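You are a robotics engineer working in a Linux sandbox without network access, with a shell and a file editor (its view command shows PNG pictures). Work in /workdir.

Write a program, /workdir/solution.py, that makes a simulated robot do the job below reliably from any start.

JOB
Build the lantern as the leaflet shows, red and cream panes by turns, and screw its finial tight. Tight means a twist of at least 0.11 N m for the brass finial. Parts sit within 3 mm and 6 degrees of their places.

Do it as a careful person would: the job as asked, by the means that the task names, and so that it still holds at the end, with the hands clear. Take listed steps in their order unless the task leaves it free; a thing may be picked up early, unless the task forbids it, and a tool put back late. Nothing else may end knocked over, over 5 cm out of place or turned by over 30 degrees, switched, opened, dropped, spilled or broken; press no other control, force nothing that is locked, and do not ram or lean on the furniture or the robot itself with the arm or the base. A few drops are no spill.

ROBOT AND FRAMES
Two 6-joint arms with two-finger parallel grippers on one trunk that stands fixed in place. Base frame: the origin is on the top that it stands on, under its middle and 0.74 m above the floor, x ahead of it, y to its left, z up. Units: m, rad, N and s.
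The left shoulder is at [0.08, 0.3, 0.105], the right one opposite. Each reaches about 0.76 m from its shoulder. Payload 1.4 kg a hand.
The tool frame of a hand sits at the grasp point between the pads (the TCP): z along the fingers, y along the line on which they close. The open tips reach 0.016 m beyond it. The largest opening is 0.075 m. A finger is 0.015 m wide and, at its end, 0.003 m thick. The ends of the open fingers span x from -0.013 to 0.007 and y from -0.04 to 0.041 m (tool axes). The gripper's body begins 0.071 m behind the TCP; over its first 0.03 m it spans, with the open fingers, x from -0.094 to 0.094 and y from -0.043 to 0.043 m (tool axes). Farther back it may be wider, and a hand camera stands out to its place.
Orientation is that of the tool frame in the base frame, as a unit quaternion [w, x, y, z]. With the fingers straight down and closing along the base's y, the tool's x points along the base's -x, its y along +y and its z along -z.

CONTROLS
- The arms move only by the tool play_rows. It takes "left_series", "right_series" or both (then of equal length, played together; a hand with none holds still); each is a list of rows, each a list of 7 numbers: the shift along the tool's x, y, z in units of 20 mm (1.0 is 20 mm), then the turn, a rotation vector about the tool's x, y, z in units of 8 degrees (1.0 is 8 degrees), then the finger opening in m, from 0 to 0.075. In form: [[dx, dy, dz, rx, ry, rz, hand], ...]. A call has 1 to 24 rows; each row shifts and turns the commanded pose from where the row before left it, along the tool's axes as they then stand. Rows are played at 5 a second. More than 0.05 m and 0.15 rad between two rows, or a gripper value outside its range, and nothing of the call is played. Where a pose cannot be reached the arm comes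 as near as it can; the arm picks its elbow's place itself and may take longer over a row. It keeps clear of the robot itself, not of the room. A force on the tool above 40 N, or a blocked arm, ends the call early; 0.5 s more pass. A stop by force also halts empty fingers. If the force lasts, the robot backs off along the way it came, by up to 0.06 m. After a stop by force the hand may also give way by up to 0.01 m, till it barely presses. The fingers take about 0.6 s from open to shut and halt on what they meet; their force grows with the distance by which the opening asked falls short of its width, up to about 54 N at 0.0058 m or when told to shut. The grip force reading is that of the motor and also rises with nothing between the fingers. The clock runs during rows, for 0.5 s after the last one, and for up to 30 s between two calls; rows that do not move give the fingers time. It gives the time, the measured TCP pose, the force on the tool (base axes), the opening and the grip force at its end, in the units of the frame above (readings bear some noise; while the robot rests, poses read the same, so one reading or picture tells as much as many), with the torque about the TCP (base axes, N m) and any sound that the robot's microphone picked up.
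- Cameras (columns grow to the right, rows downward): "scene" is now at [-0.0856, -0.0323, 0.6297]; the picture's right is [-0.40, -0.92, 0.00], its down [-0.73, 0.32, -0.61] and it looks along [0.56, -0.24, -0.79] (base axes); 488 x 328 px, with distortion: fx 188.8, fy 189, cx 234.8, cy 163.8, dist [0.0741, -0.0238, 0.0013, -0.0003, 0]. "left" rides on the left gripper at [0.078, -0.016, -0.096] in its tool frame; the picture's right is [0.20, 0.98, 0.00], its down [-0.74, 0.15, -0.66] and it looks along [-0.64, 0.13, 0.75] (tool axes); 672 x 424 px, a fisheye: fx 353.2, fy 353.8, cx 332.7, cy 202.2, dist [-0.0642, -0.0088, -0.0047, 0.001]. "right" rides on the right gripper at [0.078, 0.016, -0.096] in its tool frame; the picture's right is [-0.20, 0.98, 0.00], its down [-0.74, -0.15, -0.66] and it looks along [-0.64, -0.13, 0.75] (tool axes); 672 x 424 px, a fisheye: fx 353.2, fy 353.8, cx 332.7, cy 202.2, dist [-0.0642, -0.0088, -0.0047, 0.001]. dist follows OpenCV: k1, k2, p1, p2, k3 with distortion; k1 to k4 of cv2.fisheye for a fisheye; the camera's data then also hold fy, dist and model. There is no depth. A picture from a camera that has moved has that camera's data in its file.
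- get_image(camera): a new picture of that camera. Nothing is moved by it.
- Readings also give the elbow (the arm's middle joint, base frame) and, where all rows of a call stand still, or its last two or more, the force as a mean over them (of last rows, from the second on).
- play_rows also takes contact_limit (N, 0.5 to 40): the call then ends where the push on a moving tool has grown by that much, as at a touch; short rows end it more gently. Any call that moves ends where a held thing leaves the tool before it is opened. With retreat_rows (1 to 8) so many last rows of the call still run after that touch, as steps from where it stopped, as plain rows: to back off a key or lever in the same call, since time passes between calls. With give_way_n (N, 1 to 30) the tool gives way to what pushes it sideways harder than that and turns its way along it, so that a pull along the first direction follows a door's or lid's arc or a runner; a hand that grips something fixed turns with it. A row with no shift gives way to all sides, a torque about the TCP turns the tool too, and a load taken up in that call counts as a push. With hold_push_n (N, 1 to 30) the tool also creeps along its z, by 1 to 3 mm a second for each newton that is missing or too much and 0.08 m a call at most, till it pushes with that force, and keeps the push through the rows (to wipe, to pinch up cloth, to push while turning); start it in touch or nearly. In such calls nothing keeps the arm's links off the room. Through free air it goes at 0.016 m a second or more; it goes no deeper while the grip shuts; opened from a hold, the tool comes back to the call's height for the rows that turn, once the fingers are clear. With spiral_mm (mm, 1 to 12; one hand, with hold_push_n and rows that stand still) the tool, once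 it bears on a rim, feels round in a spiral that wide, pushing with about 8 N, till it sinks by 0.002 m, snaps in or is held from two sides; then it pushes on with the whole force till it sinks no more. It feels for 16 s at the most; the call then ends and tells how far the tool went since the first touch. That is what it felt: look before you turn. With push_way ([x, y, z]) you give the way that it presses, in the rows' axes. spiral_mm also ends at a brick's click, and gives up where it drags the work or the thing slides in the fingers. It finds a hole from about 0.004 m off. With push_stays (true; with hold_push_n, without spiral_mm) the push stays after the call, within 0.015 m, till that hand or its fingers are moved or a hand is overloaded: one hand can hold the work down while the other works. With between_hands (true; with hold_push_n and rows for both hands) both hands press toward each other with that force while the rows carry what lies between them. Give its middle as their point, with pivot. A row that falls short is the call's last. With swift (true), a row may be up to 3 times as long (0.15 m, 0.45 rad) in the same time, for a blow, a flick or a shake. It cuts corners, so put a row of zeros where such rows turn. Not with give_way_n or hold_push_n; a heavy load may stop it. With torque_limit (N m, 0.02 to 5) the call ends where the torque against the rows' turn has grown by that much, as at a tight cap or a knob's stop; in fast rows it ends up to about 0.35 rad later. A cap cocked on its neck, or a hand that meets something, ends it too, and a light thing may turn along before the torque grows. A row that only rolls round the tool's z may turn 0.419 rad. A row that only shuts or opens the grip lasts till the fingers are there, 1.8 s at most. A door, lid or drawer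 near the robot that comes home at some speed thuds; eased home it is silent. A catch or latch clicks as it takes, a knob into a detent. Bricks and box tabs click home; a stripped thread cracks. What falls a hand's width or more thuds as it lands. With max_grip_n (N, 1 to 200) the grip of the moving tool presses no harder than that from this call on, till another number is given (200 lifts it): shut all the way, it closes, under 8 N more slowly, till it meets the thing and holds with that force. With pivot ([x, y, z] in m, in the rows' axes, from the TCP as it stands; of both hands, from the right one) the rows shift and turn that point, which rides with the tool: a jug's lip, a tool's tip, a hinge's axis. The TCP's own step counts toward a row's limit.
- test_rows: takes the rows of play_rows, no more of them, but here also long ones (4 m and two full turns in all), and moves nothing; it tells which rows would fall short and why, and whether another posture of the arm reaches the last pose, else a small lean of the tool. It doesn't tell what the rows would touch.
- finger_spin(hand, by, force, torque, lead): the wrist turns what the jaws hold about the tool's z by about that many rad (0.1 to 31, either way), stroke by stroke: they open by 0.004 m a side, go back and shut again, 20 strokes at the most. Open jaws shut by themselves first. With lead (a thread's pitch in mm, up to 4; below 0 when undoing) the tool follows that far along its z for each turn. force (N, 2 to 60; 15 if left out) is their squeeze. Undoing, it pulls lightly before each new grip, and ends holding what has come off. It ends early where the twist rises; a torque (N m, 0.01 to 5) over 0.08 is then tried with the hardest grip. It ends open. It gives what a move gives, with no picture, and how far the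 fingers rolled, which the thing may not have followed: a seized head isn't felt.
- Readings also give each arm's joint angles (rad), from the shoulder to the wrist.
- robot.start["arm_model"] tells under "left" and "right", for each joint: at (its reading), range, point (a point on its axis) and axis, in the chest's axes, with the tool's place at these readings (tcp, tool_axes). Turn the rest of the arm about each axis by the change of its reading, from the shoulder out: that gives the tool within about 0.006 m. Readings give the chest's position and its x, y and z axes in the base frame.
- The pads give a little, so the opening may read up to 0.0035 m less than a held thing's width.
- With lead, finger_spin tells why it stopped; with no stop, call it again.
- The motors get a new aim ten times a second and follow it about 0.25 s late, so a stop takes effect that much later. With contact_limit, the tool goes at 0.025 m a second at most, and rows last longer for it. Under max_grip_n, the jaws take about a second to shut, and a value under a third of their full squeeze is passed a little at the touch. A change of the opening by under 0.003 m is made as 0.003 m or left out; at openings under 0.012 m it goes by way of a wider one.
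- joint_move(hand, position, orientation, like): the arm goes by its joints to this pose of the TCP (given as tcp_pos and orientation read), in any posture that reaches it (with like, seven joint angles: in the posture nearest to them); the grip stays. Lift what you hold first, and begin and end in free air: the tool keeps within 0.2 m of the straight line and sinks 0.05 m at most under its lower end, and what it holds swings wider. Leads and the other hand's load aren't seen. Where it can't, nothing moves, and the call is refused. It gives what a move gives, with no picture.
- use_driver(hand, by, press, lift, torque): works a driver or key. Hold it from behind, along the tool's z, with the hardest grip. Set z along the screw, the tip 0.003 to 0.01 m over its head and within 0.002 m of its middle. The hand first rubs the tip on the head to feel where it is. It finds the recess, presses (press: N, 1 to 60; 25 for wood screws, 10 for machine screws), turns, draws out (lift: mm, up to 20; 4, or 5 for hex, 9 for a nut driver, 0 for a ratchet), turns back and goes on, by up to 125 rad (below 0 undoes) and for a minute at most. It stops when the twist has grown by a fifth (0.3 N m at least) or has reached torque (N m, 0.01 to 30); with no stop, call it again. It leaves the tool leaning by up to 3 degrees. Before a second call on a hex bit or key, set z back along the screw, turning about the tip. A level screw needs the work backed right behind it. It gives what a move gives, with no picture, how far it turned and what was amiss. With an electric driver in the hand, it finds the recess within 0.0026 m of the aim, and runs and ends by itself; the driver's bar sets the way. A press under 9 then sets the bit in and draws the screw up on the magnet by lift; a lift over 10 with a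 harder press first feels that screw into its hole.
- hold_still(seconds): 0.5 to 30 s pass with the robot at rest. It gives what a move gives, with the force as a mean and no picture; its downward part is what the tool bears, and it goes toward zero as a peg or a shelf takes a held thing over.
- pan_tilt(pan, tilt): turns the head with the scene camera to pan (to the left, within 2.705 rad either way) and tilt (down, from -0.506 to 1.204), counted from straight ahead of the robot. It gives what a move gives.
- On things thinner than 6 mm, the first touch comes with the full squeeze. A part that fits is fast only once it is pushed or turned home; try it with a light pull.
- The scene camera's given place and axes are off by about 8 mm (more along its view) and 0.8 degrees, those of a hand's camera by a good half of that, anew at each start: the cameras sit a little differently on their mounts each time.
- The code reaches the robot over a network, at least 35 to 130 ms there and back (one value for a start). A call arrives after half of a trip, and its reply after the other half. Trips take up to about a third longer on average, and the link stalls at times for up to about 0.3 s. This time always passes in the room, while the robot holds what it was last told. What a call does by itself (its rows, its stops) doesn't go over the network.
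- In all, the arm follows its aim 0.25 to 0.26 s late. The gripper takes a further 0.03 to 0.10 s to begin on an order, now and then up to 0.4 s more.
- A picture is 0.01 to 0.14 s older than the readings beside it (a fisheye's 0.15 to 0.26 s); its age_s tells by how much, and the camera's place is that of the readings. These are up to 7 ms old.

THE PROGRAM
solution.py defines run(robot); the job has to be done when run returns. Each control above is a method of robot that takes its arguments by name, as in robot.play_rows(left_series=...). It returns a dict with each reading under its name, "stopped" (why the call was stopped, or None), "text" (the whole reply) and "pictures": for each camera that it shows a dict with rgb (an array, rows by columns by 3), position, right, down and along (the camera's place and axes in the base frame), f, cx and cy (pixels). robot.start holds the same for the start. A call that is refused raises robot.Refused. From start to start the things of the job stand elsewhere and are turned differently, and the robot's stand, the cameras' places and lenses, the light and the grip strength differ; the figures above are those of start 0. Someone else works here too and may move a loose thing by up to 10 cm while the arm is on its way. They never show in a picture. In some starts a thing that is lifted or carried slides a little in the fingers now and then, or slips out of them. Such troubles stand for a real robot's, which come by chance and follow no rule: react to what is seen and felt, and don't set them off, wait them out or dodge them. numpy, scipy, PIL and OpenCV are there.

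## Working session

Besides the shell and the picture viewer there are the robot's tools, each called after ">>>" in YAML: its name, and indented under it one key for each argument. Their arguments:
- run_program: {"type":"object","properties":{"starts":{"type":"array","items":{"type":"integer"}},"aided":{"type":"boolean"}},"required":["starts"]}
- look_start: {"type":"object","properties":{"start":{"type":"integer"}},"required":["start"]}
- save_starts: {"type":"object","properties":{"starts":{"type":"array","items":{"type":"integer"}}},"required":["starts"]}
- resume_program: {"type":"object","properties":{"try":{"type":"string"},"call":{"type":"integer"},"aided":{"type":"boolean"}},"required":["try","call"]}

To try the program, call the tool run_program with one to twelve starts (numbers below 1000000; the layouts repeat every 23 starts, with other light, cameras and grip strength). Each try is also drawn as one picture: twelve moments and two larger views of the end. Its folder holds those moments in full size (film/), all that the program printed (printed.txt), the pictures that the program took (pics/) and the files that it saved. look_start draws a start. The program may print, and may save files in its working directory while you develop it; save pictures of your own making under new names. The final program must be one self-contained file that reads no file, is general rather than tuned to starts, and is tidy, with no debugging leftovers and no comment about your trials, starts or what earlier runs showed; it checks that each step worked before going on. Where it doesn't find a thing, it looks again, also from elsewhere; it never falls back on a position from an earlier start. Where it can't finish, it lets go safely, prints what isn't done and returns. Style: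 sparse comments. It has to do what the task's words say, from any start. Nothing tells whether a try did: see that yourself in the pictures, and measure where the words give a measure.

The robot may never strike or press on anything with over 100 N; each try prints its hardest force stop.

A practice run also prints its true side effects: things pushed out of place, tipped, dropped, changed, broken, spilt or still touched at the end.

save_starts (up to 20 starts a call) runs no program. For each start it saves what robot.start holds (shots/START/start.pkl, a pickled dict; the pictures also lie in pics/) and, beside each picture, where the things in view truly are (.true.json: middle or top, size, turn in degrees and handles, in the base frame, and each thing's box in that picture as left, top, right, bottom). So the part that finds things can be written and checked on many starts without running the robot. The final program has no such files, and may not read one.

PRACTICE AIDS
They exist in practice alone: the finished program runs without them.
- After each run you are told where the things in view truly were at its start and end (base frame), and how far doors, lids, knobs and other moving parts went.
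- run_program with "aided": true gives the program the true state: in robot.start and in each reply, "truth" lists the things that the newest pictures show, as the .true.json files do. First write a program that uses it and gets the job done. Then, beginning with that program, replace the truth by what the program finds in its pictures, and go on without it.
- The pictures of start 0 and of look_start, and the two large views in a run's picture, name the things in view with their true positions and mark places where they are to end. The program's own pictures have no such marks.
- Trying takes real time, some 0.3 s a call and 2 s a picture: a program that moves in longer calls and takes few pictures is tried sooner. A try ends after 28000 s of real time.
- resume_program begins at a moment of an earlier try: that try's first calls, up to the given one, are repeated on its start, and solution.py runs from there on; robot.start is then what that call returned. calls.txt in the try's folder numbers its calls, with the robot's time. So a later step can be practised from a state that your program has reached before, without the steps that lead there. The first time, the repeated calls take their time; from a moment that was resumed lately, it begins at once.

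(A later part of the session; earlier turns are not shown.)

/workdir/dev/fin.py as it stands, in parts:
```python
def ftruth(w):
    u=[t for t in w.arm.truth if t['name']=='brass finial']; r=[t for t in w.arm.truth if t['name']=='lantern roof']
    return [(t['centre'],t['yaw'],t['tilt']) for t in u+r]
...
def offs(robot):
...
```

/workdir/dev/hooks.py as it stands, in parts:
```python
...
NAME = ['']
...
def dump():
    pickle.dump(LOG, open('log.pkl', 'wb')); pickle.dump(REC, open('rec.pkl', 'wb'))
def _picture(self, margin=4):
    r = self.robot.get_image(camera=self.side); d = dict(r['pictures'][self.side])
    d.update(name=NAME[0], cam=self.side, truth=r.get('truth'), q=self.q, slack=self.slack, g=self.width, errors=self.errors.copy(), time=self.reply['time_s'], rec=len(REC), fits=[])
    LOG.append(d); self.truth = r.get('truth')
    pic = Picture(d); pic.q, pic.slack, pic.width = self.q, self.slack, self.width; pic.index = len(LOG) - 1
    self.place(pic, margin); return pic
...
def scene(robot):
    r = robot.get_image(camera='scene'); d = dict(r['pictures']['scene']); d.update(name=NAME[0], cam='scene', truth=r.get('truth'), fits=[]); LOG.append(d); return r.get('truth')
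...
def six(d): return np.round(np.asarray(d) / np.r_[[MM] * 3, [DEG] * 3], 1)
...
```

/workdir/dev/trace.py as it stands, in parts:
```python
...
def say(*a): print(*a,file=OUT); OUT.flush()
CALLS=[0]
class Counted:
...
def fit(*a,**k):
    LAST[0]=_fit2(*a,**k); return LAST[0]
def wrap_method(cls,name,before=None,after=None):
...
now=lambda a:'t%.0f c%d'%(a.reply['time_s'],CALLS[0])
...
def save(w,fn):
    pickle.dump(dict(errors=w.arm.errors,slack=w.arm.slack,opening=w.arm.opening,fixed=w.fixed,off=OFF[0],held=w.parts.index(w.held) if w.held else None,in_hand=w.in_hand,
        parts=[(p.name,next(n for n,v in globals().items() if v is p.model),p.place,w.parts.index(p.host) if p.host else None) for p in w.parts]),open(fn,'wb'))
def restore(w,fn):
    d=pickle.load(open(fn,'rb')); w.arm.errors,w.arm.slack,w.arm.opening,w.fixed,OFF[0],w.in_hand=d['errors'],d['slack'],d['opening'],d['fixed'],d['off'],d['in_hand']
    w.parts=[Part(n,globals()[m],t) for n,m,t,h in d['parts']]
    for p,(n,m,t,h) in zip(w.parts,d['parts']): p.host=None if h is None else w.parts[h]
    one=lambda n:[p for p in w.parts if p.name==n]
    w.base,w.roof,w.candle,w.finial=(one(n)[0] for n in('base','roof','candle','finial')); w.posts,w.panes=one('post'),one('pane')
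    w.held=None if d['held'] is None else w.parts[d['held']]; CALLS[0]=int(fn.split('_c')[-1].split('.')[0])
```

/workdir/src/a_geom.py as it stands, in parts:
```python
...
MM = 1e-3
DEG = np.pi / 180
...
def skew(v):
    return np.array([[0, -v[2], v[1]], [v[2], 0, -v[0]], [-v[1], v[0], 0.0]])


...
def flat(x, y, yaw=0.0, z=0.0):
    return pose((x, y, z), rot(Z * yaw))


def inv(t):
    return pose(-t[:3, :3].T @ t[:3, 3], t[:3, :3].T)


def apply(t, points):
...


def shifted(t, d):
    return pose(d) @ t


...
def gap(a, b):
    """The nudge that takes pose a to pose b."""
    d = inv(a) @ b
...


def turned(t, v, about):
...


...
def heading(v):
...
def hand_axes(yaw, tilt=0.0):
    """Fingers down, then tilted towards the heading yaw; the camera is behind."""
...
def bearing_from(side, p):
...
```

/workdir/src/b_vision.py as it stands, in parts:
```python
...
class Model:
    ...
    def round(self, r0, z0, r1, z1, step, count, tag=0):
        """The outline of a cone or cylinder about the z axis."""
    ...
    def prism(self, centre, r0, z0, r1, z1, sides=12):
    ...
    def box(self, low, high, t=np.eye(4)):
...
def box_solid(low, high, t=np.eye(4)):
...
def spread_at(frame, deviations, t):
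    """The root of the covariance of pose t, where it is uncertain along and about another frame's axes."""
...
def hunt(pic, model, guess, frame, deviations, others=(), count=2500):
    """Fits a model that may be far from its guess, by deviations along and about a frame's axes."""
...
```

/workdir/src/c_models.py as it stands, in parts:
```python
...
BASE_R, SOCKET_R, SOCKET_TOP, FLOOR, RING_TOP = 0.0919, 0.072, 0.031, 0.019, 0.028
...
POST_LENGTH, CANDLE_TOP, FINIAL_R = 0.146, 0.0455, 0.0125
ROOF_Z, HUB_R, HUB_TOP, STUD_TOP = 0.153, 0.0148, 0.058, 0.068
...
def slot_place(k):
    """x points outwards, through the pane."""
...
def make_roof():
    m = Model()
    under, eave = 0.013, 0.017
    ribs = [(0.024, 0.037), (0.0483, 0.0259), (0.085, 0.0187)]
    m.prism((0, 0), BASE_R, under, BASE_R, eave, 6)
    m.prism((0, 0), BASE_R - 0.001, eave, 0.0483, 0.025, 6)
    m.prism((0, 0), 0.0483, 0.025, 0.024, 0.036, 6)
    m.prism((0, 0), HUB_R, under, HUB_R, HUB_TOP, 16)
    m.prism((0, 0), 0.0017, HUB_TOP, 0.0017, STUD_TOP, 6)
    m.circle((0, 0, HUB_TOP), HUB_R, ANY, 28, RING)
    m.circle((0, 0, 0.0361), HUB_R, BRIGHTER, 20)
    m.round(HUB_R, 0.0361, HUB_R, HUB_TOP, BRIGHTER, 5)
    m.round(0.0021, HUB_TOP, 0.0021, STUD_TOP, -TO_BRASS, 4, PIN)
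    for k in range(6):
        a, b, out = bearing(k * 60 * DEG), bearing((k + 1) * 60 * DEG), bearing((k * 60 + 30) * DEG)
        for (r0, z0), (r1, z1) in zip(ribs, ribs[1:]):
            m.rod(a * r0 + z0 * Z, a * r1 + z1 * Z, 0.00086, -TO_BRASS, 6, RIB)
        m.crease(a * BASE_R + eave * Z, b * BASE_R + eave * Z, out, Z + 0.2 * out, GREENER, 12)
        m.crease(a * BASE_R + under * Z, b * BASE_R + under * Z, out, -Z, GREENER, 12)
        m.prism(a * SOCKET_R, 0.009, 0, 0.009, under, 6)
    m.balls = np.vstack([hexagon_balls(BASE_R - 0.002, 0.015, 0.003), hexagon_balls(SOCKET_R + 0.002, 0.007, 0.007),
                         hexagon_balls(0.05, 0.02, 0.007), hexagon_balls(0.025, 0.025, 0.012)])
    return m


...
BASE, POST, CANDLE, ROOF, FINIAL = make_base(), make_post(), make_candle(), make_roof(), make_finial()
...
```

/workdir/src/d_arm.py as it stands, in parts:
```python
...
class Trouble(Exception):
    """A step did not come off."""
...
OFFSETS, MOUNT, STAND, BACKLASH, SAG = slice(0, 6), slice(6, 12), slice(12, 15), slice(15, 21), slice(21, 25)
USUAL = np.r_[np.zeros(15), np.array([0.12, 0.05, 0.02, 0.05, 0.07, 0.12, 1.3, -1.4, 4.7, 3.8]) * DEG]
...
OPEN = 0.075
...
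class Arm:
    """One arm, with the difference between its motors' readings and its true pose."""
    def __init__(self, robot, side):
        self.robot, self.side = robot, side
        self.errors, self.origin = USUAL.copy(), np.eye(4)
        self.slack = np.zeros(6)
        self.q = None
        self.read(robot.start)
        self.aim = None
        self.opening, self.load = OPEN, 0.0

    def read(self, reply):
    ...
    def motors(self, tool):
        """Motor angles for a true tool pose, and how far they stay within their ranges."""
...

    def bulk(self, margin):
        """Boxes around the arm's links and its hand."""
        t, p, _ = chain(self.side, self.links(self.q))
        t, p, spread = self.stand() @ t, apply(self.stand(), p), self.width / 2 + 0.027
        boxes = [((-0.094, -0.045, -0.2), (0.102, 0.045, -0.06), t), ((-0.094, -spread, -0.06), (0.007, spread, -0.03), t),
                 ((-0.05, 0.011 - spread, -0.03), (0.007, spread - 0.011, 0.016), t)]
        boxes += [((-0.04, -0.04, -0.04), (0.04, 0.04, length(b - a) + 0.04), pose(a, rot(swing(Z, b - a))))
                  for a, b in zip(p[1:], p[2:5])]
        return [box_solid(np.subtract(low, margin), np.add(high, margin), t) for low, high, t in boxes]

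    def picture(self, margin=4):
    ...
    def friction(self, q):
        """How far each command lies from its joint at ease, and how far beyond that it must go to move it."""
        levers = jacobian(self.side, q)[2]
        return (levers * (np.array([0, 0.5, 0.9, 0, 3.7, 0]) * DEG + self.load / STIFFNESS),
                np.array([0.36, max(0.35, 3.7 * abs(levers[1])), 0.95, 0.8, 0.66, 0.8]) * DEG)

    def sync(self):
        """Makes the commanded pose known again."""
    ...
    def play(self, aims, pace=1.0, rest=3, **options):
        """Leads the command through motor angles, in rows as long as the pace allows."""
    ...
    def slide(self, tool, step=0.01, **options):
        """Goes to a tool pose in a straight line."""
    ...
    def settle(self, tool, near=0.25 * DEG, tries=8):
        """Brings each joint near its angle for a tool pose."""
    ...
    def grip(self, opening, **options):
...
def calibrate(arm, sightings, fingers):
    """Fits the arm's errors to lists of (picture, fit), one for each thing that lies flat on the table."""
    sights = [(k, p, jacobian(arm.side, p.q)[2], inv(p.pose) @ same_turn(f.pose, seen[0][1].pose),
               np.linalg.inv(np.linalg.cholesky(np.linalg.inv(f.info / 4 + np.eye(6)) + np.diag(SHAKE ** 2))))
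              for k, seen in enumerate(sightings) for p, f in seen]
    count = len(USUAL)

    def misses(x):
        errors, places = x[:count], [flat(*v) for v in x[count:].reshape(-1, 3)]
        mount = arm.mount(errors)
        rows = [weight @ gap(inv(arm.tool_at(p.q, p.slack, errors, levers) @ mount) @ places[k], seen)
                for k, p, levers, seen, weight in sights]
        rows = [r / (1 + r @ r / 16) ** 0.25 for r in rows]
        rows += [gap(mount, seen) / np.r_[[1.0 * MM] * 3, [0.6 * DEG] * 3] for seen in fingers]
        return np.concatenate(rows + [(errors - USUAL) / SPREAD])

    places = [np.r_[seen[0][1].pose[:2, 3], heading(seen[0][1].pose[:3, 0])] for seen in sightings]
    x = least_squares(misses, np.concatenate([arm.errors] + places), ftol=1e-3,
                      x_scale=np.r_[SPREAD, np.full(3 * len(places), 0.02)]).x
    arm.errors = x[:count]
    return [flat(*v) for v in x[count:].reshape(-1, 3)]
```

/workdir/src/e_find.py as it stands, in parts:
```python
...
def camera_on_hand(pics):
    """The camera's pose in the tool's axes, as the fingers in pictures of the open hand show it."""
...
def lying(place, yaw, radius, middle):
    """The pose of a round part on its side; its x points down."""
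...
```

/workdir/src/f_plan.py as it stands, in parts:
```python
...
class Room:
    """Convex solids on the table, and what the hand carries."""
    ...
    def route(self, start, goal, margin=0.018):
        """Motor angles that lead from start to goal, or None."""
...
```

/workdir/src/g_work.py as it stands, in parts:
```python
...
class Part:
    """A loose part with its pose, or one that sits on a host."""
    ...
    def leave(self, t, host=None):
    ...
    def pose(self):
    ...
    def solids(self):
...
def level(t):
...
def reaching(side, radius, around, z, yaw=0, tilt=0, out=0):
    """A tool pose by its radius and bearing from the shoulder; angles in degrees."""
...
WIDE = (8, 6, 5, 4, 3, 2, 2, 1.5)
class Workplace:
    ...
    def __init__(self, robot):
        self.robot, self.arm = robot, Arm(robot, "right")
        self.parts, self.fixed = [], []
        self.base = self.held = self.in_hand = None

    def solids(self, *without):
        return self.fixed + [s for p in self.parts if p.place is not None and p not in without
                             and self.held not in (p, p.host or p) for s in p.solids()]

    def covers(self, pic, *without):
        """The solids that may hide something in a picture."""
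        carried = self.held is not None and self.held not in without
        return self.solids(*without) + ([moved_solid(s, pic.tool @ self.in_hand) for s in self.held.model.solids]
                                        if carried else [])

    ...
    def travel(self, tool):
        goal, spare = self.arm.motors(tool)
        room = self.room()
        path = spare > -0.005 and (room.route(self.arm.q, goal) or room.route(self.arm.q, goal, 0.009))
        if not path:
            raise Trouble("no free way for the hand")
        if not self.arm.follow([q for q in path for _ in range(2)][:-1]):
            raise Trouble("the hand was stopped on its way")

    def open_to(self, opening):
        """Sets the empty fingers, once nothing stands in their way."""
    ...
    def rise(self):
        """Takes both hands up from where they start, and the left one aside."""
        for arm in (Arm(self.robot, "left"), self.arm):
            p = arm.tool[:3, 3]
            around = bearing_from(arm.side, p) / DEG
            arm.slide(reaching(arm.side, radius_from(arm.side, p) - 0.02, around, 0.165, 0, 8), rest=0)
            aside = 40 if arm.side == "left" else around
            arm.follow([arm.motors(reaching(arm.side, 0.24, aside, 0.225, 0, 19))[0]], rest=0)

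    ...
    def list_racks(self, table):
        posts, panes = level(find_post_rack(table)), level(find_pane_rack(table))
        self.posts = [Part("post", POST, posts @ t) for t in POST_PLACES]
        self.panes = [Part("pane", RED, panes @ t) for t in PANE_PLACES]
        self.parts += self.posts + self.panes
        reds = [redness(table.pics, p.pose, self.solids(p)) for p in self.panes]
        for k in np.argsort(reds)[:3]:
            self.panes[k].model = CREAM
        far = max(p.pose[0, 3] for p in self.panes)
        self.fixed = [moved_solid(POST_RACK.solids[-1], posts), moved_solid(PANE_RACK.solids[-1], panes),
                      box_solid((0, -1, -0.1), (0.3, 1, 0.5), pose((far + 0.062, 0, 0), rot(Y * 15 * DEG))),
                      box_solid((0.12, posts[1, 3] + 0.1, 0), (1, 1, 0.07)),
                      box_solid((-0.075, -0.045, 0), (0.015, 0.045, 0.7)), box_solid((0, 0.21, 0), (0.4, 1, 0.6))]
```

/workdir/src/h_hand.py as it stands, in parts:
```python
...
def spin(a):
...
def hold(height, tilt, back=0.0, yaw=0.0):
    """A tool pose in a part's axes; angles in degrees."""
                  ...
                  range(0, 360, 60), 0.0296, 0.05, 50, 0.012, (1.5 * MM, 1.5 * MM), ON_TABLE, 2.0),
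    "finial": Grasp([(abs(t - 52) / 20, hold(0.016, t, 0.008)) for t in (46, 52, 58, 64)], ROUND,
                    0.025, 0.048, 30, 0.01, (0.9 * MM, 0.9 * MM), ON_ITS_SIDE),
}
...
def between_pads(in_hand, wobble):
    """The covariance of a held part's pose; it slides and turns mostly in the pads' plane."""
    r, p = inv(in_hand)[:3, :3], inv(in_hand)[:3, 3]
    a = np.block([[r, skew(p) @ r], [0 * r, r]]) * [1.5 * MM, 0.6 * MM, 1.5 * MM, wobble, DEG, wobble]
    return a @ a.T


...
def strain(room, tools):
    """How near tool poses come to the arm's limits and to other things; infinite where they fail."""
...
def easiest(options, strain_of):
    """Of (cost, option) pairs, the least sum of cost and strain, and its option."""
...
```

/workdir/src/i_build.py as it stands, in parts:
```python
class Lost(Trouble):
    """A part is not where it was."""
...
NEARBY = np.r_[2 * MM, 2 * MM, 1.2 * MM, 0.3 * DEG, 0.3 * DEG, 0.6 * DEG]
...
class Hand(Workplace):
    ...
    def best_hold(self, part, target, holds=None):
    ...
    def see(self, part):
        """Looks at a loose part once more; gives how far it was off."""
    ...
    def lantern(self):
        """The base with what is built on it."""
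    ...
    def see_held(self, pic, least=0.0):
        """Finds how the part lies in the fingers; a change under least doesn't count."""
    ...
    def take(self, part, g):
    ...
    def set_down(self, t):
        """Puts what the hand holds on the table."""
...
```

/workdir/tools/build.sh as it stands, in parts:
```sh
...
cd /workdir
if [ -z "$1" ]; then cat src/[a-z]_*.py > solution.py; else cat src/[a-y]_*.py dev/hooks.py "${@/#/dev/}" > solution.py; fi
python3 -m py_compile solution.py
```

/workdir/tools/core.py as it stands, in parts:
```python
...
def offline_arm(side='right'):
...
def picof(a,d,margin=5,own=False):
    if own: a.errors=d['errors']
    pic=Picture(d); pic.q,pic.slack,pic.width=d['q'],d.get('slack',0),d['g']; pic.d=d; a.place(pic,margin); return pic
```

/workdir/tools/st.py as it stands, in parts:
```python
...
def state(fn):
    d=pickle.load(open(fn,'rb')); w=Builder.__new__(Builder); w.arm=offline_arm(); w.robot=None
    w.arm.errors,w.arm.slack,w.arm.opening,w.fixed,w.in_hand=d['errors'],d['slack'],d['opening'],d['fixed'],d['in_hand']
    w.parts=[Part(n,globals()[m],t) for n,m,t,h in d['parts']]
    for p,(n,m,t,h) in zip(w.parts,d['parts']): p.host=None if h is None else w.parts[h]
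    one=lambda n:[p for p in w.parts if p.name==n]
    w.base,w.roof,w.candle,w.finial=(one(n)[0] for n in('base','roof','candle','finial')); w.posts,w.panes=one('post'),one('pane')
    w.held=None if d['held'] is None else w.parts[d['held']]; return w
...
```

```bash
cd /workdir; python3 - <<'E'
p='src/d_arm.py'; s=open(p).read()
s=s.replace("np.array([0.36, max(0.35, 3.7 * abs(levers[1])), 0.95, 0.8, 0.66, 0.8]) * DEG)",
"np.maximum([0.36, 0.35, 0.95, 0.8, 0.66, 0.8], np.abs(levers) * [0, 3.7, 0, 7.5, 0, 0]) * DEG)")
s=s.replace("self.errors, self.origin = USUAL.copy(), np.eye(4)","self.errors, self.origin, self.doubt = USUAL.copy(), np.eye(4), 0.04")
s=s.replace('''    def bulk(self, margin):''','''    def bulk(self):''').replace("np.subtract(low, margin), np.add(high, margin), t)","np.subtract(low, self.doubt), np.add(high, self.doubt), t)")
s=s.replace('''    arm.errors = x[:count]
''','''    arm.errors, arm.doubt = x[:count], 0.0
''')
open(p,'w').write(s)
p='src/c_models.py'; s=open(p).read()
s=s.replace('''        m.prism(a * SOCKET_R, 0.009, 0, 0.009, under, 6)
''','''        m.prism(a * SOCKET_R, 0.009, 0, 0.009, under, 6)
        m.box((-0.005, -0.03, 0), (0.005, 0.03, under), shifted(slot_place(k), -Z * FLOOR))
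''')
open(p,'w').write(s)
p='src/g_work.py'; s=open(p).read()
s=s.replace('''self.robot, self.arm = robot, Arm(robot, "right")''','''self.arm, self.other = Arm(robot, "right"), Arm(robot, "left")''')
s=s.replace('''        return self.fixed + [s for p in self.parts if p.place is not None and p not in without
                             and self.held not in (p, p.host or p) for s in p.solids()]''','''        return self.fixed + self.other.bulk() + [s for p in self.parts if p.place is not None and p not in without
                                                 and self.held not in (p, p.host or p) for s in p.solids()]''')
s=s.replace('''room.route(self.arm.q, goal) or''','''room.route(self.arm.q, goal, 0.018 + self.arm.doubt) or''')
s=s.replace('''for arm in (Arm(self.robot, "left"), self.arm):''','''for arm in (self.other, self.arm):''')
s=s.replace(''', box_solid((0, 0.21, 0), (0.4, 1, 0.6))]''',''']''')
s=s.replace('''    def covers(self''','''    def change_hands(self):
        self.arm, self.other = self.other, self.arm

    def covers(self''')
open(p,'w').write(s)
p='src/h_hand.py'; s=open(p).read()
s=s.replace('''    r, p = inv(in_hand)[:3, :3], inv(in_hand)[:3, 3]
    a = np.block([[r, skew(p) @ r], [0 * r, r]]) * [1.5 * MM, 0.6 * MM, 1.5 * MM, wobble, DEG, wobble]
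    return a @ a.T''','''    root = spread_at(np.eye(4), [1.5 * MM, 0.6 * MM, 1.5 * MM, wobble, DEG, wobble], in_hand)
    return root @ root.T''')
s=s.replace("0.025, 0.048, 30, 0.01,","0.0248, 0.048, 30, 0.01,").replace("hold(0.016, t, 0.008)) for t in (46","hold(0.017, t, 0.008)) for t in (46")
open(p,'w').write(s)
p='dev/trace.py'; s=open(p).read()
s=s.replace("pickle.dump(dict(errors","pickle.dump(dict(arms=[{k:getattr(a,k) for k in('errors','origin','doubt','slack','opening','load')} for a in sorted((w.arm,w.other),key=lambda a:a.side)],errors")
s=s.replace("    w.parts=[Part(n","""    w.arm.doubt=0.0
    if 'arms' in d:
        for a,v in zip((w.other,w.arm),d['arms']): a.__dict__.update(v)
    else: w.fixed=w.fixed[:-1]
    w.parts=[Part(n""")
open(p,'w').write(s)
p='dev/hooks.py'; s=open(p).read()
s=s.replace("errors=self.errors.copy(),","errors=self.errors.copy(), origin=self.origin,")
open(p,'w').write(s)
p='tools/core.py'; s=open(p).read()
s=s.replace("if own: a.errors=d['errors']","if own: a.errors=d['errors']; a.origin=d.get('origin',np.eye(4))")
open(p,'w').write(s)
p='tools/st.py'; s=open(p).read()
s=s.replace("    w.parts=[Part(n","""    w.arm.doubt=0.0; w.other=offline_arm('left'); w.other.q=w.other.motors(reaching('left',.24,40,.225,0,19))[0]
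    if 'arms' in d:
        for a,v in zip((w.other,w.arm),d['arms']): a.__dict__.update(v)
    else: w.fixed=w.fixed[:-1]
    w.parts=[Part(n""")
open(p,'w').write(s)
E
cat > src/j_finial.py <<'E'


# ---------------------------------------------------------------- the finial

EAVE = BASE_R * np.cos(30 * DEG)
SWAY = np.r_[2 * MM, 2 * MM, MM, 0.4 * DEG, 0.4 * DEG, 1.5 * DEG]
UNKNOWN_ARM = np.r_[[18 * MM] * 3, [4 * DEG] * 3]
PINCHES = [spin(side) @ pose((EAVE + 0.008, 0, 0.015), hand_axes(np.pi, 90 * DEG)) @ spin(roll)
           for side in range(30, 360, 60) for roll in (-90, 90)]


def backed(tool, back, aside=0.0):
    return tool @ pose((aside, 0, -back))


class Fitter(Builder):
    def see_roof(self, pic):
        f = fit(pic, ROOF, self.roof.pose, SWAY, WIDE, self.covers(pic, self.roof, self.base, *self.posts, *self.panes))
        if f.seen < 40 or f.match < 0.45:
            raise Lost(self.base)
        self.roof.leave(inv(self.base.pose) @ f.pose, self.base)

    def steady_roof(self):
        """The frame sways, so the left hand holds the roof by its eave while the finial is turned."""
        self.open_to(OPEN)
        self.travel(reaching("right", 0.25, bearing_from("right", self.base.pose[:3, 3]) / DEG - 55, 0.2, 0, 15))
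        self.change_hands()
        try:
            arm, room = self.arm, Room(self.arm, self.solids(), None, 0.024)
            pinch = easiest([(0, self.roof.pose @ g) for g in PINCHES], lambda t: strain(room, [t, backed(t, 0.11, 0.02)]))[1]
            if pinch is None:
                raise Trouble("the left hand can't get at the roof")
            pics, seen = [arm.picture(18)], []
            for back, aside in ((0.11, 0.02), (0.08, 0.02), (0.03, 0.0)):
                self.travel(backed(pinch, back, aside))
                pic = arm.picture(10)
                f = hunt(pic, self.lantern(), self.base.pose, pic.pose, UNKNOWN_ARM / (3 if seen else 1))
                if f.seen < 120 or f.match < 0.45:
                    raise Lost(self.base)
                pics, seen = pics + [pic], seen + [(pic, f)]
                place, = calibrate(arm, [seen], camera_on_hand(pics))
                arm.origin = level(self.base.pose) @ inv(place) @ arm.origin
            self.open_to(0.024)
            arm.sync()
            for back in (0.02, 0.0):
                arm.slide(backed(pinch, back), step=0.004, pace=0.15, rest=0)
                arm.settle(backed(pinch, back))
                arm.play([], rest=2)
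                pic = arm.picture()
                f = fit(pic, self.lantern(), self.base.pose, NEARBY, WIDE)
                arm.origin = self.base.pose @ inv(f.pose) @ arm.origin
            arm.grip(0, max_grip_n=50, rest=6)
        finally:
            self.change_hands()
E
cat > dev/p9.py <<'E'
def probe(robot):
    robot=Counted(robot); w=Fitter(robot); NAME[0]='left'; a=w.arm; L=w.other
    restore(w,'/workdir/runs/022_start0/state_c660.pkl'); f=w.finial
    wrap_method(Arm,'settle',None,lambda a,b,r,t,*x:say(' settled',six(gap(t,a.tool)),now(a)))
    try:
        say(offs(robot)); w.steady_roof(); say('origin',six(gap(np.eye(4),L.origin)),(L.errors[:6]/DEG).round(1),six(L.errors[MOUNT]),L.width,L.reply['left_grip_force'],L.force,L.torque); L.picture(); say(offs(robot))
        save(w,'state_c%d.pkl'%CALLS[0])
        p=apply(f.pose,Z*.014); out=bearing_from('right',p)
        target=lying(p,out-80*DEG,FINIAL_R,.014)
        holds=[(0,hold(.014,90,.008)@spin(s)) for s in (0,180)]
        w.take(f,w.best_hold(f,target,holds)); w.set_down(target); w.see(f)
        w.take(f,w.best_hold(f,w.base.pose@pose(Z*(ROOF_Z+HUB_TOP))))
        top=apply(w.roof.pose,Z*HUB_TOP); out=bearing_from('right',top)
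        h=inv(w.in_hand); yaw=heading(h[:3,2])
        w.travel(flat(top[0],top[1],out+45*DEG-yaw,top[2]+.022)@h); pic=a.picture(); w.see_roof(pic); w.see_held(pic); say(ftruth(w),six(gap(pose(Z*ROOF_Z),w.roof.place)))
        save(w,'state_c%d.pkl'%CALLS[0])
    except Exception as e:
        print('TROUBLE',NAME[0],repr(e)); say(traceback.format_exc()); scene(robot); w.arm.picture()
    print(now(w.arm))
E
tools/build.sh trace.py fin.py p9.py
```

```text
(no output)
```

>>> resume_program:
  try: "022_start0"
  call: 660
  aided: true

```text
start 0: the program ran to its end; ended at 935 s after 60 calls; force stops 0; side effects: ln roof is still touched; ln finial is still touched; picture: runs/029_start0/film.png
truly, at the start (base frame, m): lantern base middle [0.372, -0.174, 0.016], turned 179.0 degrees; electric candle middle [0.133, -0.448, 0.033], turned -54.0 degrees; lantern post middle [0.207, 0.069, 0.075], turned -90.0 degrees; red silk pane middle [0.227, -0.382, 0.069], turned -90.0 degrees; lantern post middle [0.207, 0.023, 0.075], turned -90.0 degrees; cream silk pane middle [0.362, -0.382, 0.069], turned -90.0 degrees; lantern post middle [0.207, -0.023, 0.075], turned -90.0 degrees; red silk pane middle [0.272, -0.382, 0.069], turned -90.0 degrees; lantern post middle [0.253, 0.069, 0.075], turned -90.0 degrees; cream silk pane middle [0.407, -0.382, 0.069], turned -90.0 degrees; lantern post middle [0.253, 0.023, 0.075], turned -90.0 degrees; red silk pane middle [0.317, -0.382, 0.069], turned -90.0 degrees; lantern post middle [0.253, -0.023, 0.075], turned -90.0 degrees; cream silk pane middle [0.452, -0.382, 0.069], turned -90.0 degrees; lantern roof middle [0.37, 0.024, 0.034], turned -95.0 degrees; brass finial middle [0.34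, -0.464, 0.012], turned -85.0 degrees
truly, at the end (base frame, m): lantern base middle [0.324, -0.198, 0.016], turned -158.0 degrees; electric candle middle [0.323, -0.198, 0.051], turned 88.0 degrees; lantern post middle [0.266, -0.154, 0.092], turned -128.0 degrees; red silk pane middle [0.386, -0.207, 0.084], turned 82.0 degrees; lantern post middle [0.333, -0.126, 0.092], turned -128.0 degrees; red silk pane middle [0.299, -0.14, 0.084], turned 22.0 degrees; lantern post middle [0.257, -0.225, 0.092], turned -124.0 degrees; cream silk pane middle [0.346, -0.256, 0.084], turned 22.0 degrees; lantern post middle [0.313, -0.269, 0.092], turned -158.0 degrees; red silk pane middle [0.285, -0.247, 0.084], turned -38.0 degrees; lantern post middle [0.38, -0.242, 0.092], turned -158.0 degrees; cream silk pane middle [0.262, -0.19, 0.084], turned 82.0 degrees; lantern roof middle [0.322, -0.198, 0.188], turned -98.0 degrees; brass finial middle [0.321, -0.2, 0.251], turned -135.0 degrees; model table middle [0.25, 0.168, 0.012], turned -90.0 degrees; lantern leaflet middle [0.632, -0.193, 0.133], turned -89.0 degrees
t935 c720
```

```bash
cd /workdir; cat runs/029_start0/trace.txt | cut -c1-250; ls runs/029_start0; python3 tools/fits.py 29 /workdir/view/a.png 3 1 2 3 4 5 6 7
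```

```text
base [0.324, -0.198] -158.0 | po5 [0 0 0] 0 | po4 [0 1 0] 0 | pa4 [1 1 0] 0 | po0 [0 0 0] 0 | pa5 [0 1 0] 0 | roof [  0.   0. 187.] yaw 0 tilt 0
 settled [-0.5  2.3  0.6 -0.3 -0.2 -0.2] t869 c674
 settled [-0.2  2.8 -0.4 -0.3 -0.  -0. ] t874 c678
origin [-37.2  -0.7  -1.    0.1  -0.3   0.8] [-0.  -0.3 -1.2 -2.3 -0.8  2.2] [ 0.1  0.1 -0.9  0.   0.2 -0.1] 0.0049 54.2 [ 1.  -0.4 -0.7] [-0.13  0.07  0.02]
base [0.324, -0.198] -158.0 | po5 [0 0 0] 0 | pa2 [0 0 0] 0 | po4 [0 1 0] 0 | pa4 [1 1 0] 0 | po0 [0 0 0] 0 | pa1 [0 0 0] 0 | po1 [0 0 0] 0 | pa0 [ 0 -1  0] 0 | po2 [-1  0  0] 0 | pa5 [0 1 0] 0 | roof [  0.   0. 188.] yaw 0 tilt 1
TAKE finial [ 346.5 -464.4] tilt 90 h 0.014 t849 c683
  see 9 [-0.2 -0.8 -1.4 -0.4  0.4  0. ] 0.85/66 true-est [12.6  1.4  0.5] tilt 90/90.6
  see 10 [-0.3  0.1  0.4  0.9  0.1 -0. ] 0.73/64 true-est [12.9  1.2  0.2] tilt 90/90.8
  held 11 [-0.2 -0.5  0.   0.   0.1 -0. ] 0.73/30 used true-est [13.7  1.8 -0.8] tilt 90/90.3
  taken  0.0237 26.2
  see 12 [-1.1  0.  -0.2  1.  -0.2  0. ] 0.73/67 true-est [13.2  2.4 -0.9] tilt 90/89.7
TAKE finial [ 336.6 -451.4] tilt 58 h 0.017 t905 c704
  see 13 [ 1.  -0.6 -0.6 -0.4 -1.4 -0. ] 0.81/74 true-est [13.4  1.6 -0.4] tilt 90/88.2
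  see 14 [-0.1 -0.2  0.2 -0.1 -0.5 -0. ] 0.75/73 true-est [13.6  1.7 -0.8] tilt 90/87.7
  held 15 [ 0.2  0.2  0.3 -0.   0.2  0. ] 0.56/43 used true-est [13.4  2.  -1. ] tilt 90/88.1
  taken  0.0237 26.2
  held 16 [ 0.5  0.3 -0.4  0.   0.2  0. ] 0.55/47 used true-est [12.3 -0.1  0. ] tilt 2/0.7
[([0.321, -0.2, 0.251], -135.0, 2), ([0.322, -0.198, 0.188], -98.0, 1)] [  1.5   1.7   1.3   1.   -0.3 -59.9]
calls.txt
film
film.png
log.pkl
pics
printed.txt
rec.pkl
solution.py
state_c683.pkl
state_c720.pkl
trace.txt
```

```bash
cd /workdir && ls && wc -l src/* dev/* tools/* && cat src/a_geom.py
```

```text
__pycache__
dev
pics
runs
shots
solution.py
src
start0
tools
view
   171 src/a_geom.py
   372 src/b_vision.py
   179 src/c_models.py
   261 src/d_arm.py
   195 src/e_find.py
   120 src/f_plan.py
   164 src/g_work.py
   117 src/h_hand.py
   207 src/i_build.py
    54 src/j_finial.py
    35 dev/e1.py
    24 dev/e10.py
    36 dev/e2.py
    31 dev/e3.py
    23 dev/e4.py
    26 dev/e5.py
    10 dev/e6.py
    67 dev/e7.py
    28 dev/e8.py
    12 dev/e9.py
    19 dev/fin.py
    43 dev/hooks.py
    89 dev/lib0.py
    32 dev/lib1.py
    99 dev/p1.py
    10 dev/p2.py
    12 dev/p3.py
    22 dev/p4.py
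    28 dev/p5.py
    25 dev/p6.py
    11 dev/p7.py
    15 dev/p8.py
    19 dev/p9.py
    75 dev/trace.py
     4 tools/build.sh
    40 tools/bundle.py
    32 tools/cam.py
    28 tools/core.py
    13 tools/crop.py
    98 tools/fitbase0.py
    15 tools/fits.py
    27 tools/kin.py
    20 tools/logm.py
    18 tools/mont.py
    25 tools/off.py
     4 tools/rec.py
    17 tools/rect.py
    18 tools/st.py
    21 tools/t1.py
    22 tools/t10.py
    21 tools/t11.py
     9 tools/t12.py
    10 tools/t13.py
    19 tools/t14.py
    24 tools/t15.py
    22 tools/t16.py
    21 tools/t17.py
    13 tools/t18.py
    31 tools/t19.py
    42 tools/t2.py
    20 tools/t20.py
    17 tools/t21.py
    12 tools/t22.py
    12 tools/t23.py
    18 tools/t24.py
     9 tools/t25.py
     7 tools/t26.py
    14 tools/t27.py
    14 tools/t28.py
    65 tools/t3.py
    13 tools/t30.py
    15 tools/t31.py
     7 tools/t32.py
    20 tools/t33.py
     8 tools/t34.py
    11 tools/t35.py
    17 tools/t36.py
     9 tools/t4.py
    14 tools/t5.py
     9 tools/t6.py
     6 tools/t7.py
    11 tools/t8.py
     9 tools/t9.py
  3582 total
"""Builds the table lantern: candle, six posts, red panes, cream panes, roof, finial.

The right hand does the work. Every part is placed by fitting a model of it to
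pictures, since the arm's own readings are off by several millimetres and degrees.
"""
import copy
import functools
import itertools

import cv2
import numpy as np
from scipy.optimize import least_squares
from scipy.spatial.transform import Rotation

MM = 1e-3
DEG = np.pi / 180
X, Y, Z = np.eye(3)


# ---------------------------------------------------------------- rigid motions

def unit(v):
    v = np.asarray(v, float)
    return v / (np.linalg.norm(v, axis=-1, keepdims=True) + 1e-15)


def length(v):
    return float(np.linalg.norm(v))


def skew(v):
    return np.array([[0, -v[2], v[1]], [v[2], 0, -v[0]], [-v[1], v[0], 0.0]])


def rot(v):
    a = length(v)
    if a < 1e-12:
        return np.eye(3)
    k = skew(np.asarray(v) / a)
    return np.eye(3) + np.sin(a) * k + (1 - np.cos(a)) * k @ k


def rotvec(r):
    return Rotation.from_matrix(r[:3, :3]).as_rotvec()


def pose(p=(0, 0, 0), r=None):
    t = np.eye(4)
    t[:3, 3] = p
    if r is not None:
        t[:3, :3] = r
    return t


def flat(x, y, yaw=0.0, z=0.0):
    return pose((x, y, z), rot(Z * yaw))


def inv(t):
    return pose(-t[:3, :3].T @ t[:3, 3], t[:3, :3].T)


def apply(t, points):
    return np.asarray(points) @ t[:3, :3].T + t[:3, 3]


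def shifted(t, d):
    return pose(d) @ t


def nudged(t, d):
    """The pose shifted by d[:3] and turned by d[3:], in its own axes."""
    return t @ pose(d[:3], rot(d[3:]))


def gap(a, b):
    """The nudge that takes pose a to pose b."""
    d = inv(a) @ b
    return np.r_[d[:3, 3], rotvec(d)]


def turned(t, v, about):
    return pose(about) @ pose(r=rot(v)) @ pose(-np.asarray(about)) @ t


def swing(a, b):
    """The smallest turn that takes direction a to direction b."""
    axis = np.cross(a, b)
    return unit(axis) * np.arctan2(length(axis), np.dot(a, b))


def wrap(a, period=2 * np.pi):
    return (a + period / 2) % period - period / 2


def heading(v):
    return float(np.arctan2(v[1], v[0]))


def bearing(a):
    return np.array([np.cos(a), np.sin(a), 0.0])


def lean(t):
    return float(np.arccos(np.clip(t[2, 2], -1, 1)))


def hand_axes(yaw, tilt=0.0):
    """Fingers down, then tilted towards the heading yaw; the camera is behind."""
    return rot(Z * yaw) @ rot(-Y * tilt) @ np.diag([-1.0, 1.0, -1.0])


# ---------------------------------------------------------------- arm kinematics

JOINT_RANGE = np.array([[-2.583, 3.019], [-1.536, 2.059], [0.035, 3.054],
                        [-1.536, 1.536], [0.035, 3.107], [-2.059, 2.059]])
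SIGN = {"right": 1.0, "left": -1.0}
UPPER_ARM, FOREARM, WRIST = 0.264, np.array([-0.06, 0.0, 0.245]), 0.074
HAND = np.array([0.044, 0.0, 0.1663])


def shoulder(side):
    return np.array([0.06, -0.3 * SIGN[side], 0.105])


def chain(side, q):
    """The tool's pose, a point on each joint's axis, and the axes."""
    s = SIGN[side]
    r1 = rot(Z * s * q[0])
    p1 = shoulder(side)
    p2 = p1 + r1[:, 0] * 0.02
    p3 = p2 + r1 @ rot(Y * q[1])[:, 2] * UPPER_ARM
    p4 = p3 + r1 @ rot(Y * (q[1] + q[2])) @ FOREARM
    r4 = r1 @ rot(Y * (q[1] + q[2] + q[3]))
    p5 = p4 + r4[:, 2] * WRIST
    r6 = r4 @ rot(X * s * (q[4] - np.pi / 2)) @ rot(Z * s * q[5])
    axes = np.array([s * Z, r1[:, 1], r1[:, 1], r1[:, 1], s * r4[:, 0], s * r6[:, 2]])
    return pose(p5 + r6 @ HAND, r6), np.array([p1, p2, p3, p4, p5, p5]), axes


def forward(side, q):
    return chain(side, q)[0]


def inverse(side, t):
    """Joint angles for a tool pose, and how far they stay within their ranges."""
    s = SIGN[side]
    w = t[:3, 3] - t[:3, :3] @ HAND - shoulder(side)
    a = heading(w)
    m = rot(-Z * a) @ t[:3, :3]
    sway = np.arcsin(np.clip(m[1, 2], -1, 1))
    pitch = np.arctan2(m[0, 2], m[2, 2]) % (2 * np.pi)
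    roll = heading(((rot(Y * pitch) @ rot(-X * sway)).T @ m)[:, 0])
    u = np.hypot(w[0], w[1]) - 0.02 - WRIST * np.sin(pitch)
    v = w[2] - WRIST * np.cos(pitch)
    fore = length(FOREARM)
    c = (u * u + v * v - UPPER_ARM ** 2 - fore ** 2) / (2 * UPPER_ARM * fore)
    bend = np.arccos(np.clip(c, -1, 1))
    q2 = np.arctan2(u, v) - np.arctan2(fore * np.sin(bend), UPPER_ARM + fore * np.cos(bend))
    q3 = bend + np.arctan2(-FOREARM[0], FOREARM[2])
    q = np.array([s * a, q2, q3, pitch - q2 - q3, np.pi / 2 - s * sway, s * roll])
    room = min((q - JOINT_RANGE[:, 0]).min(), (JOINT_RANGE[:, 1] - q).min(), 2 * (0.96 - c))
    return q, room


def bearing_from(side, p):
    return heading(np.asarray(p)[:2] - shoulder(side)[:2])


def radius_from(side, p):
    return length(np.asarray(p)[:2] - shoulder(side)[:2])
```

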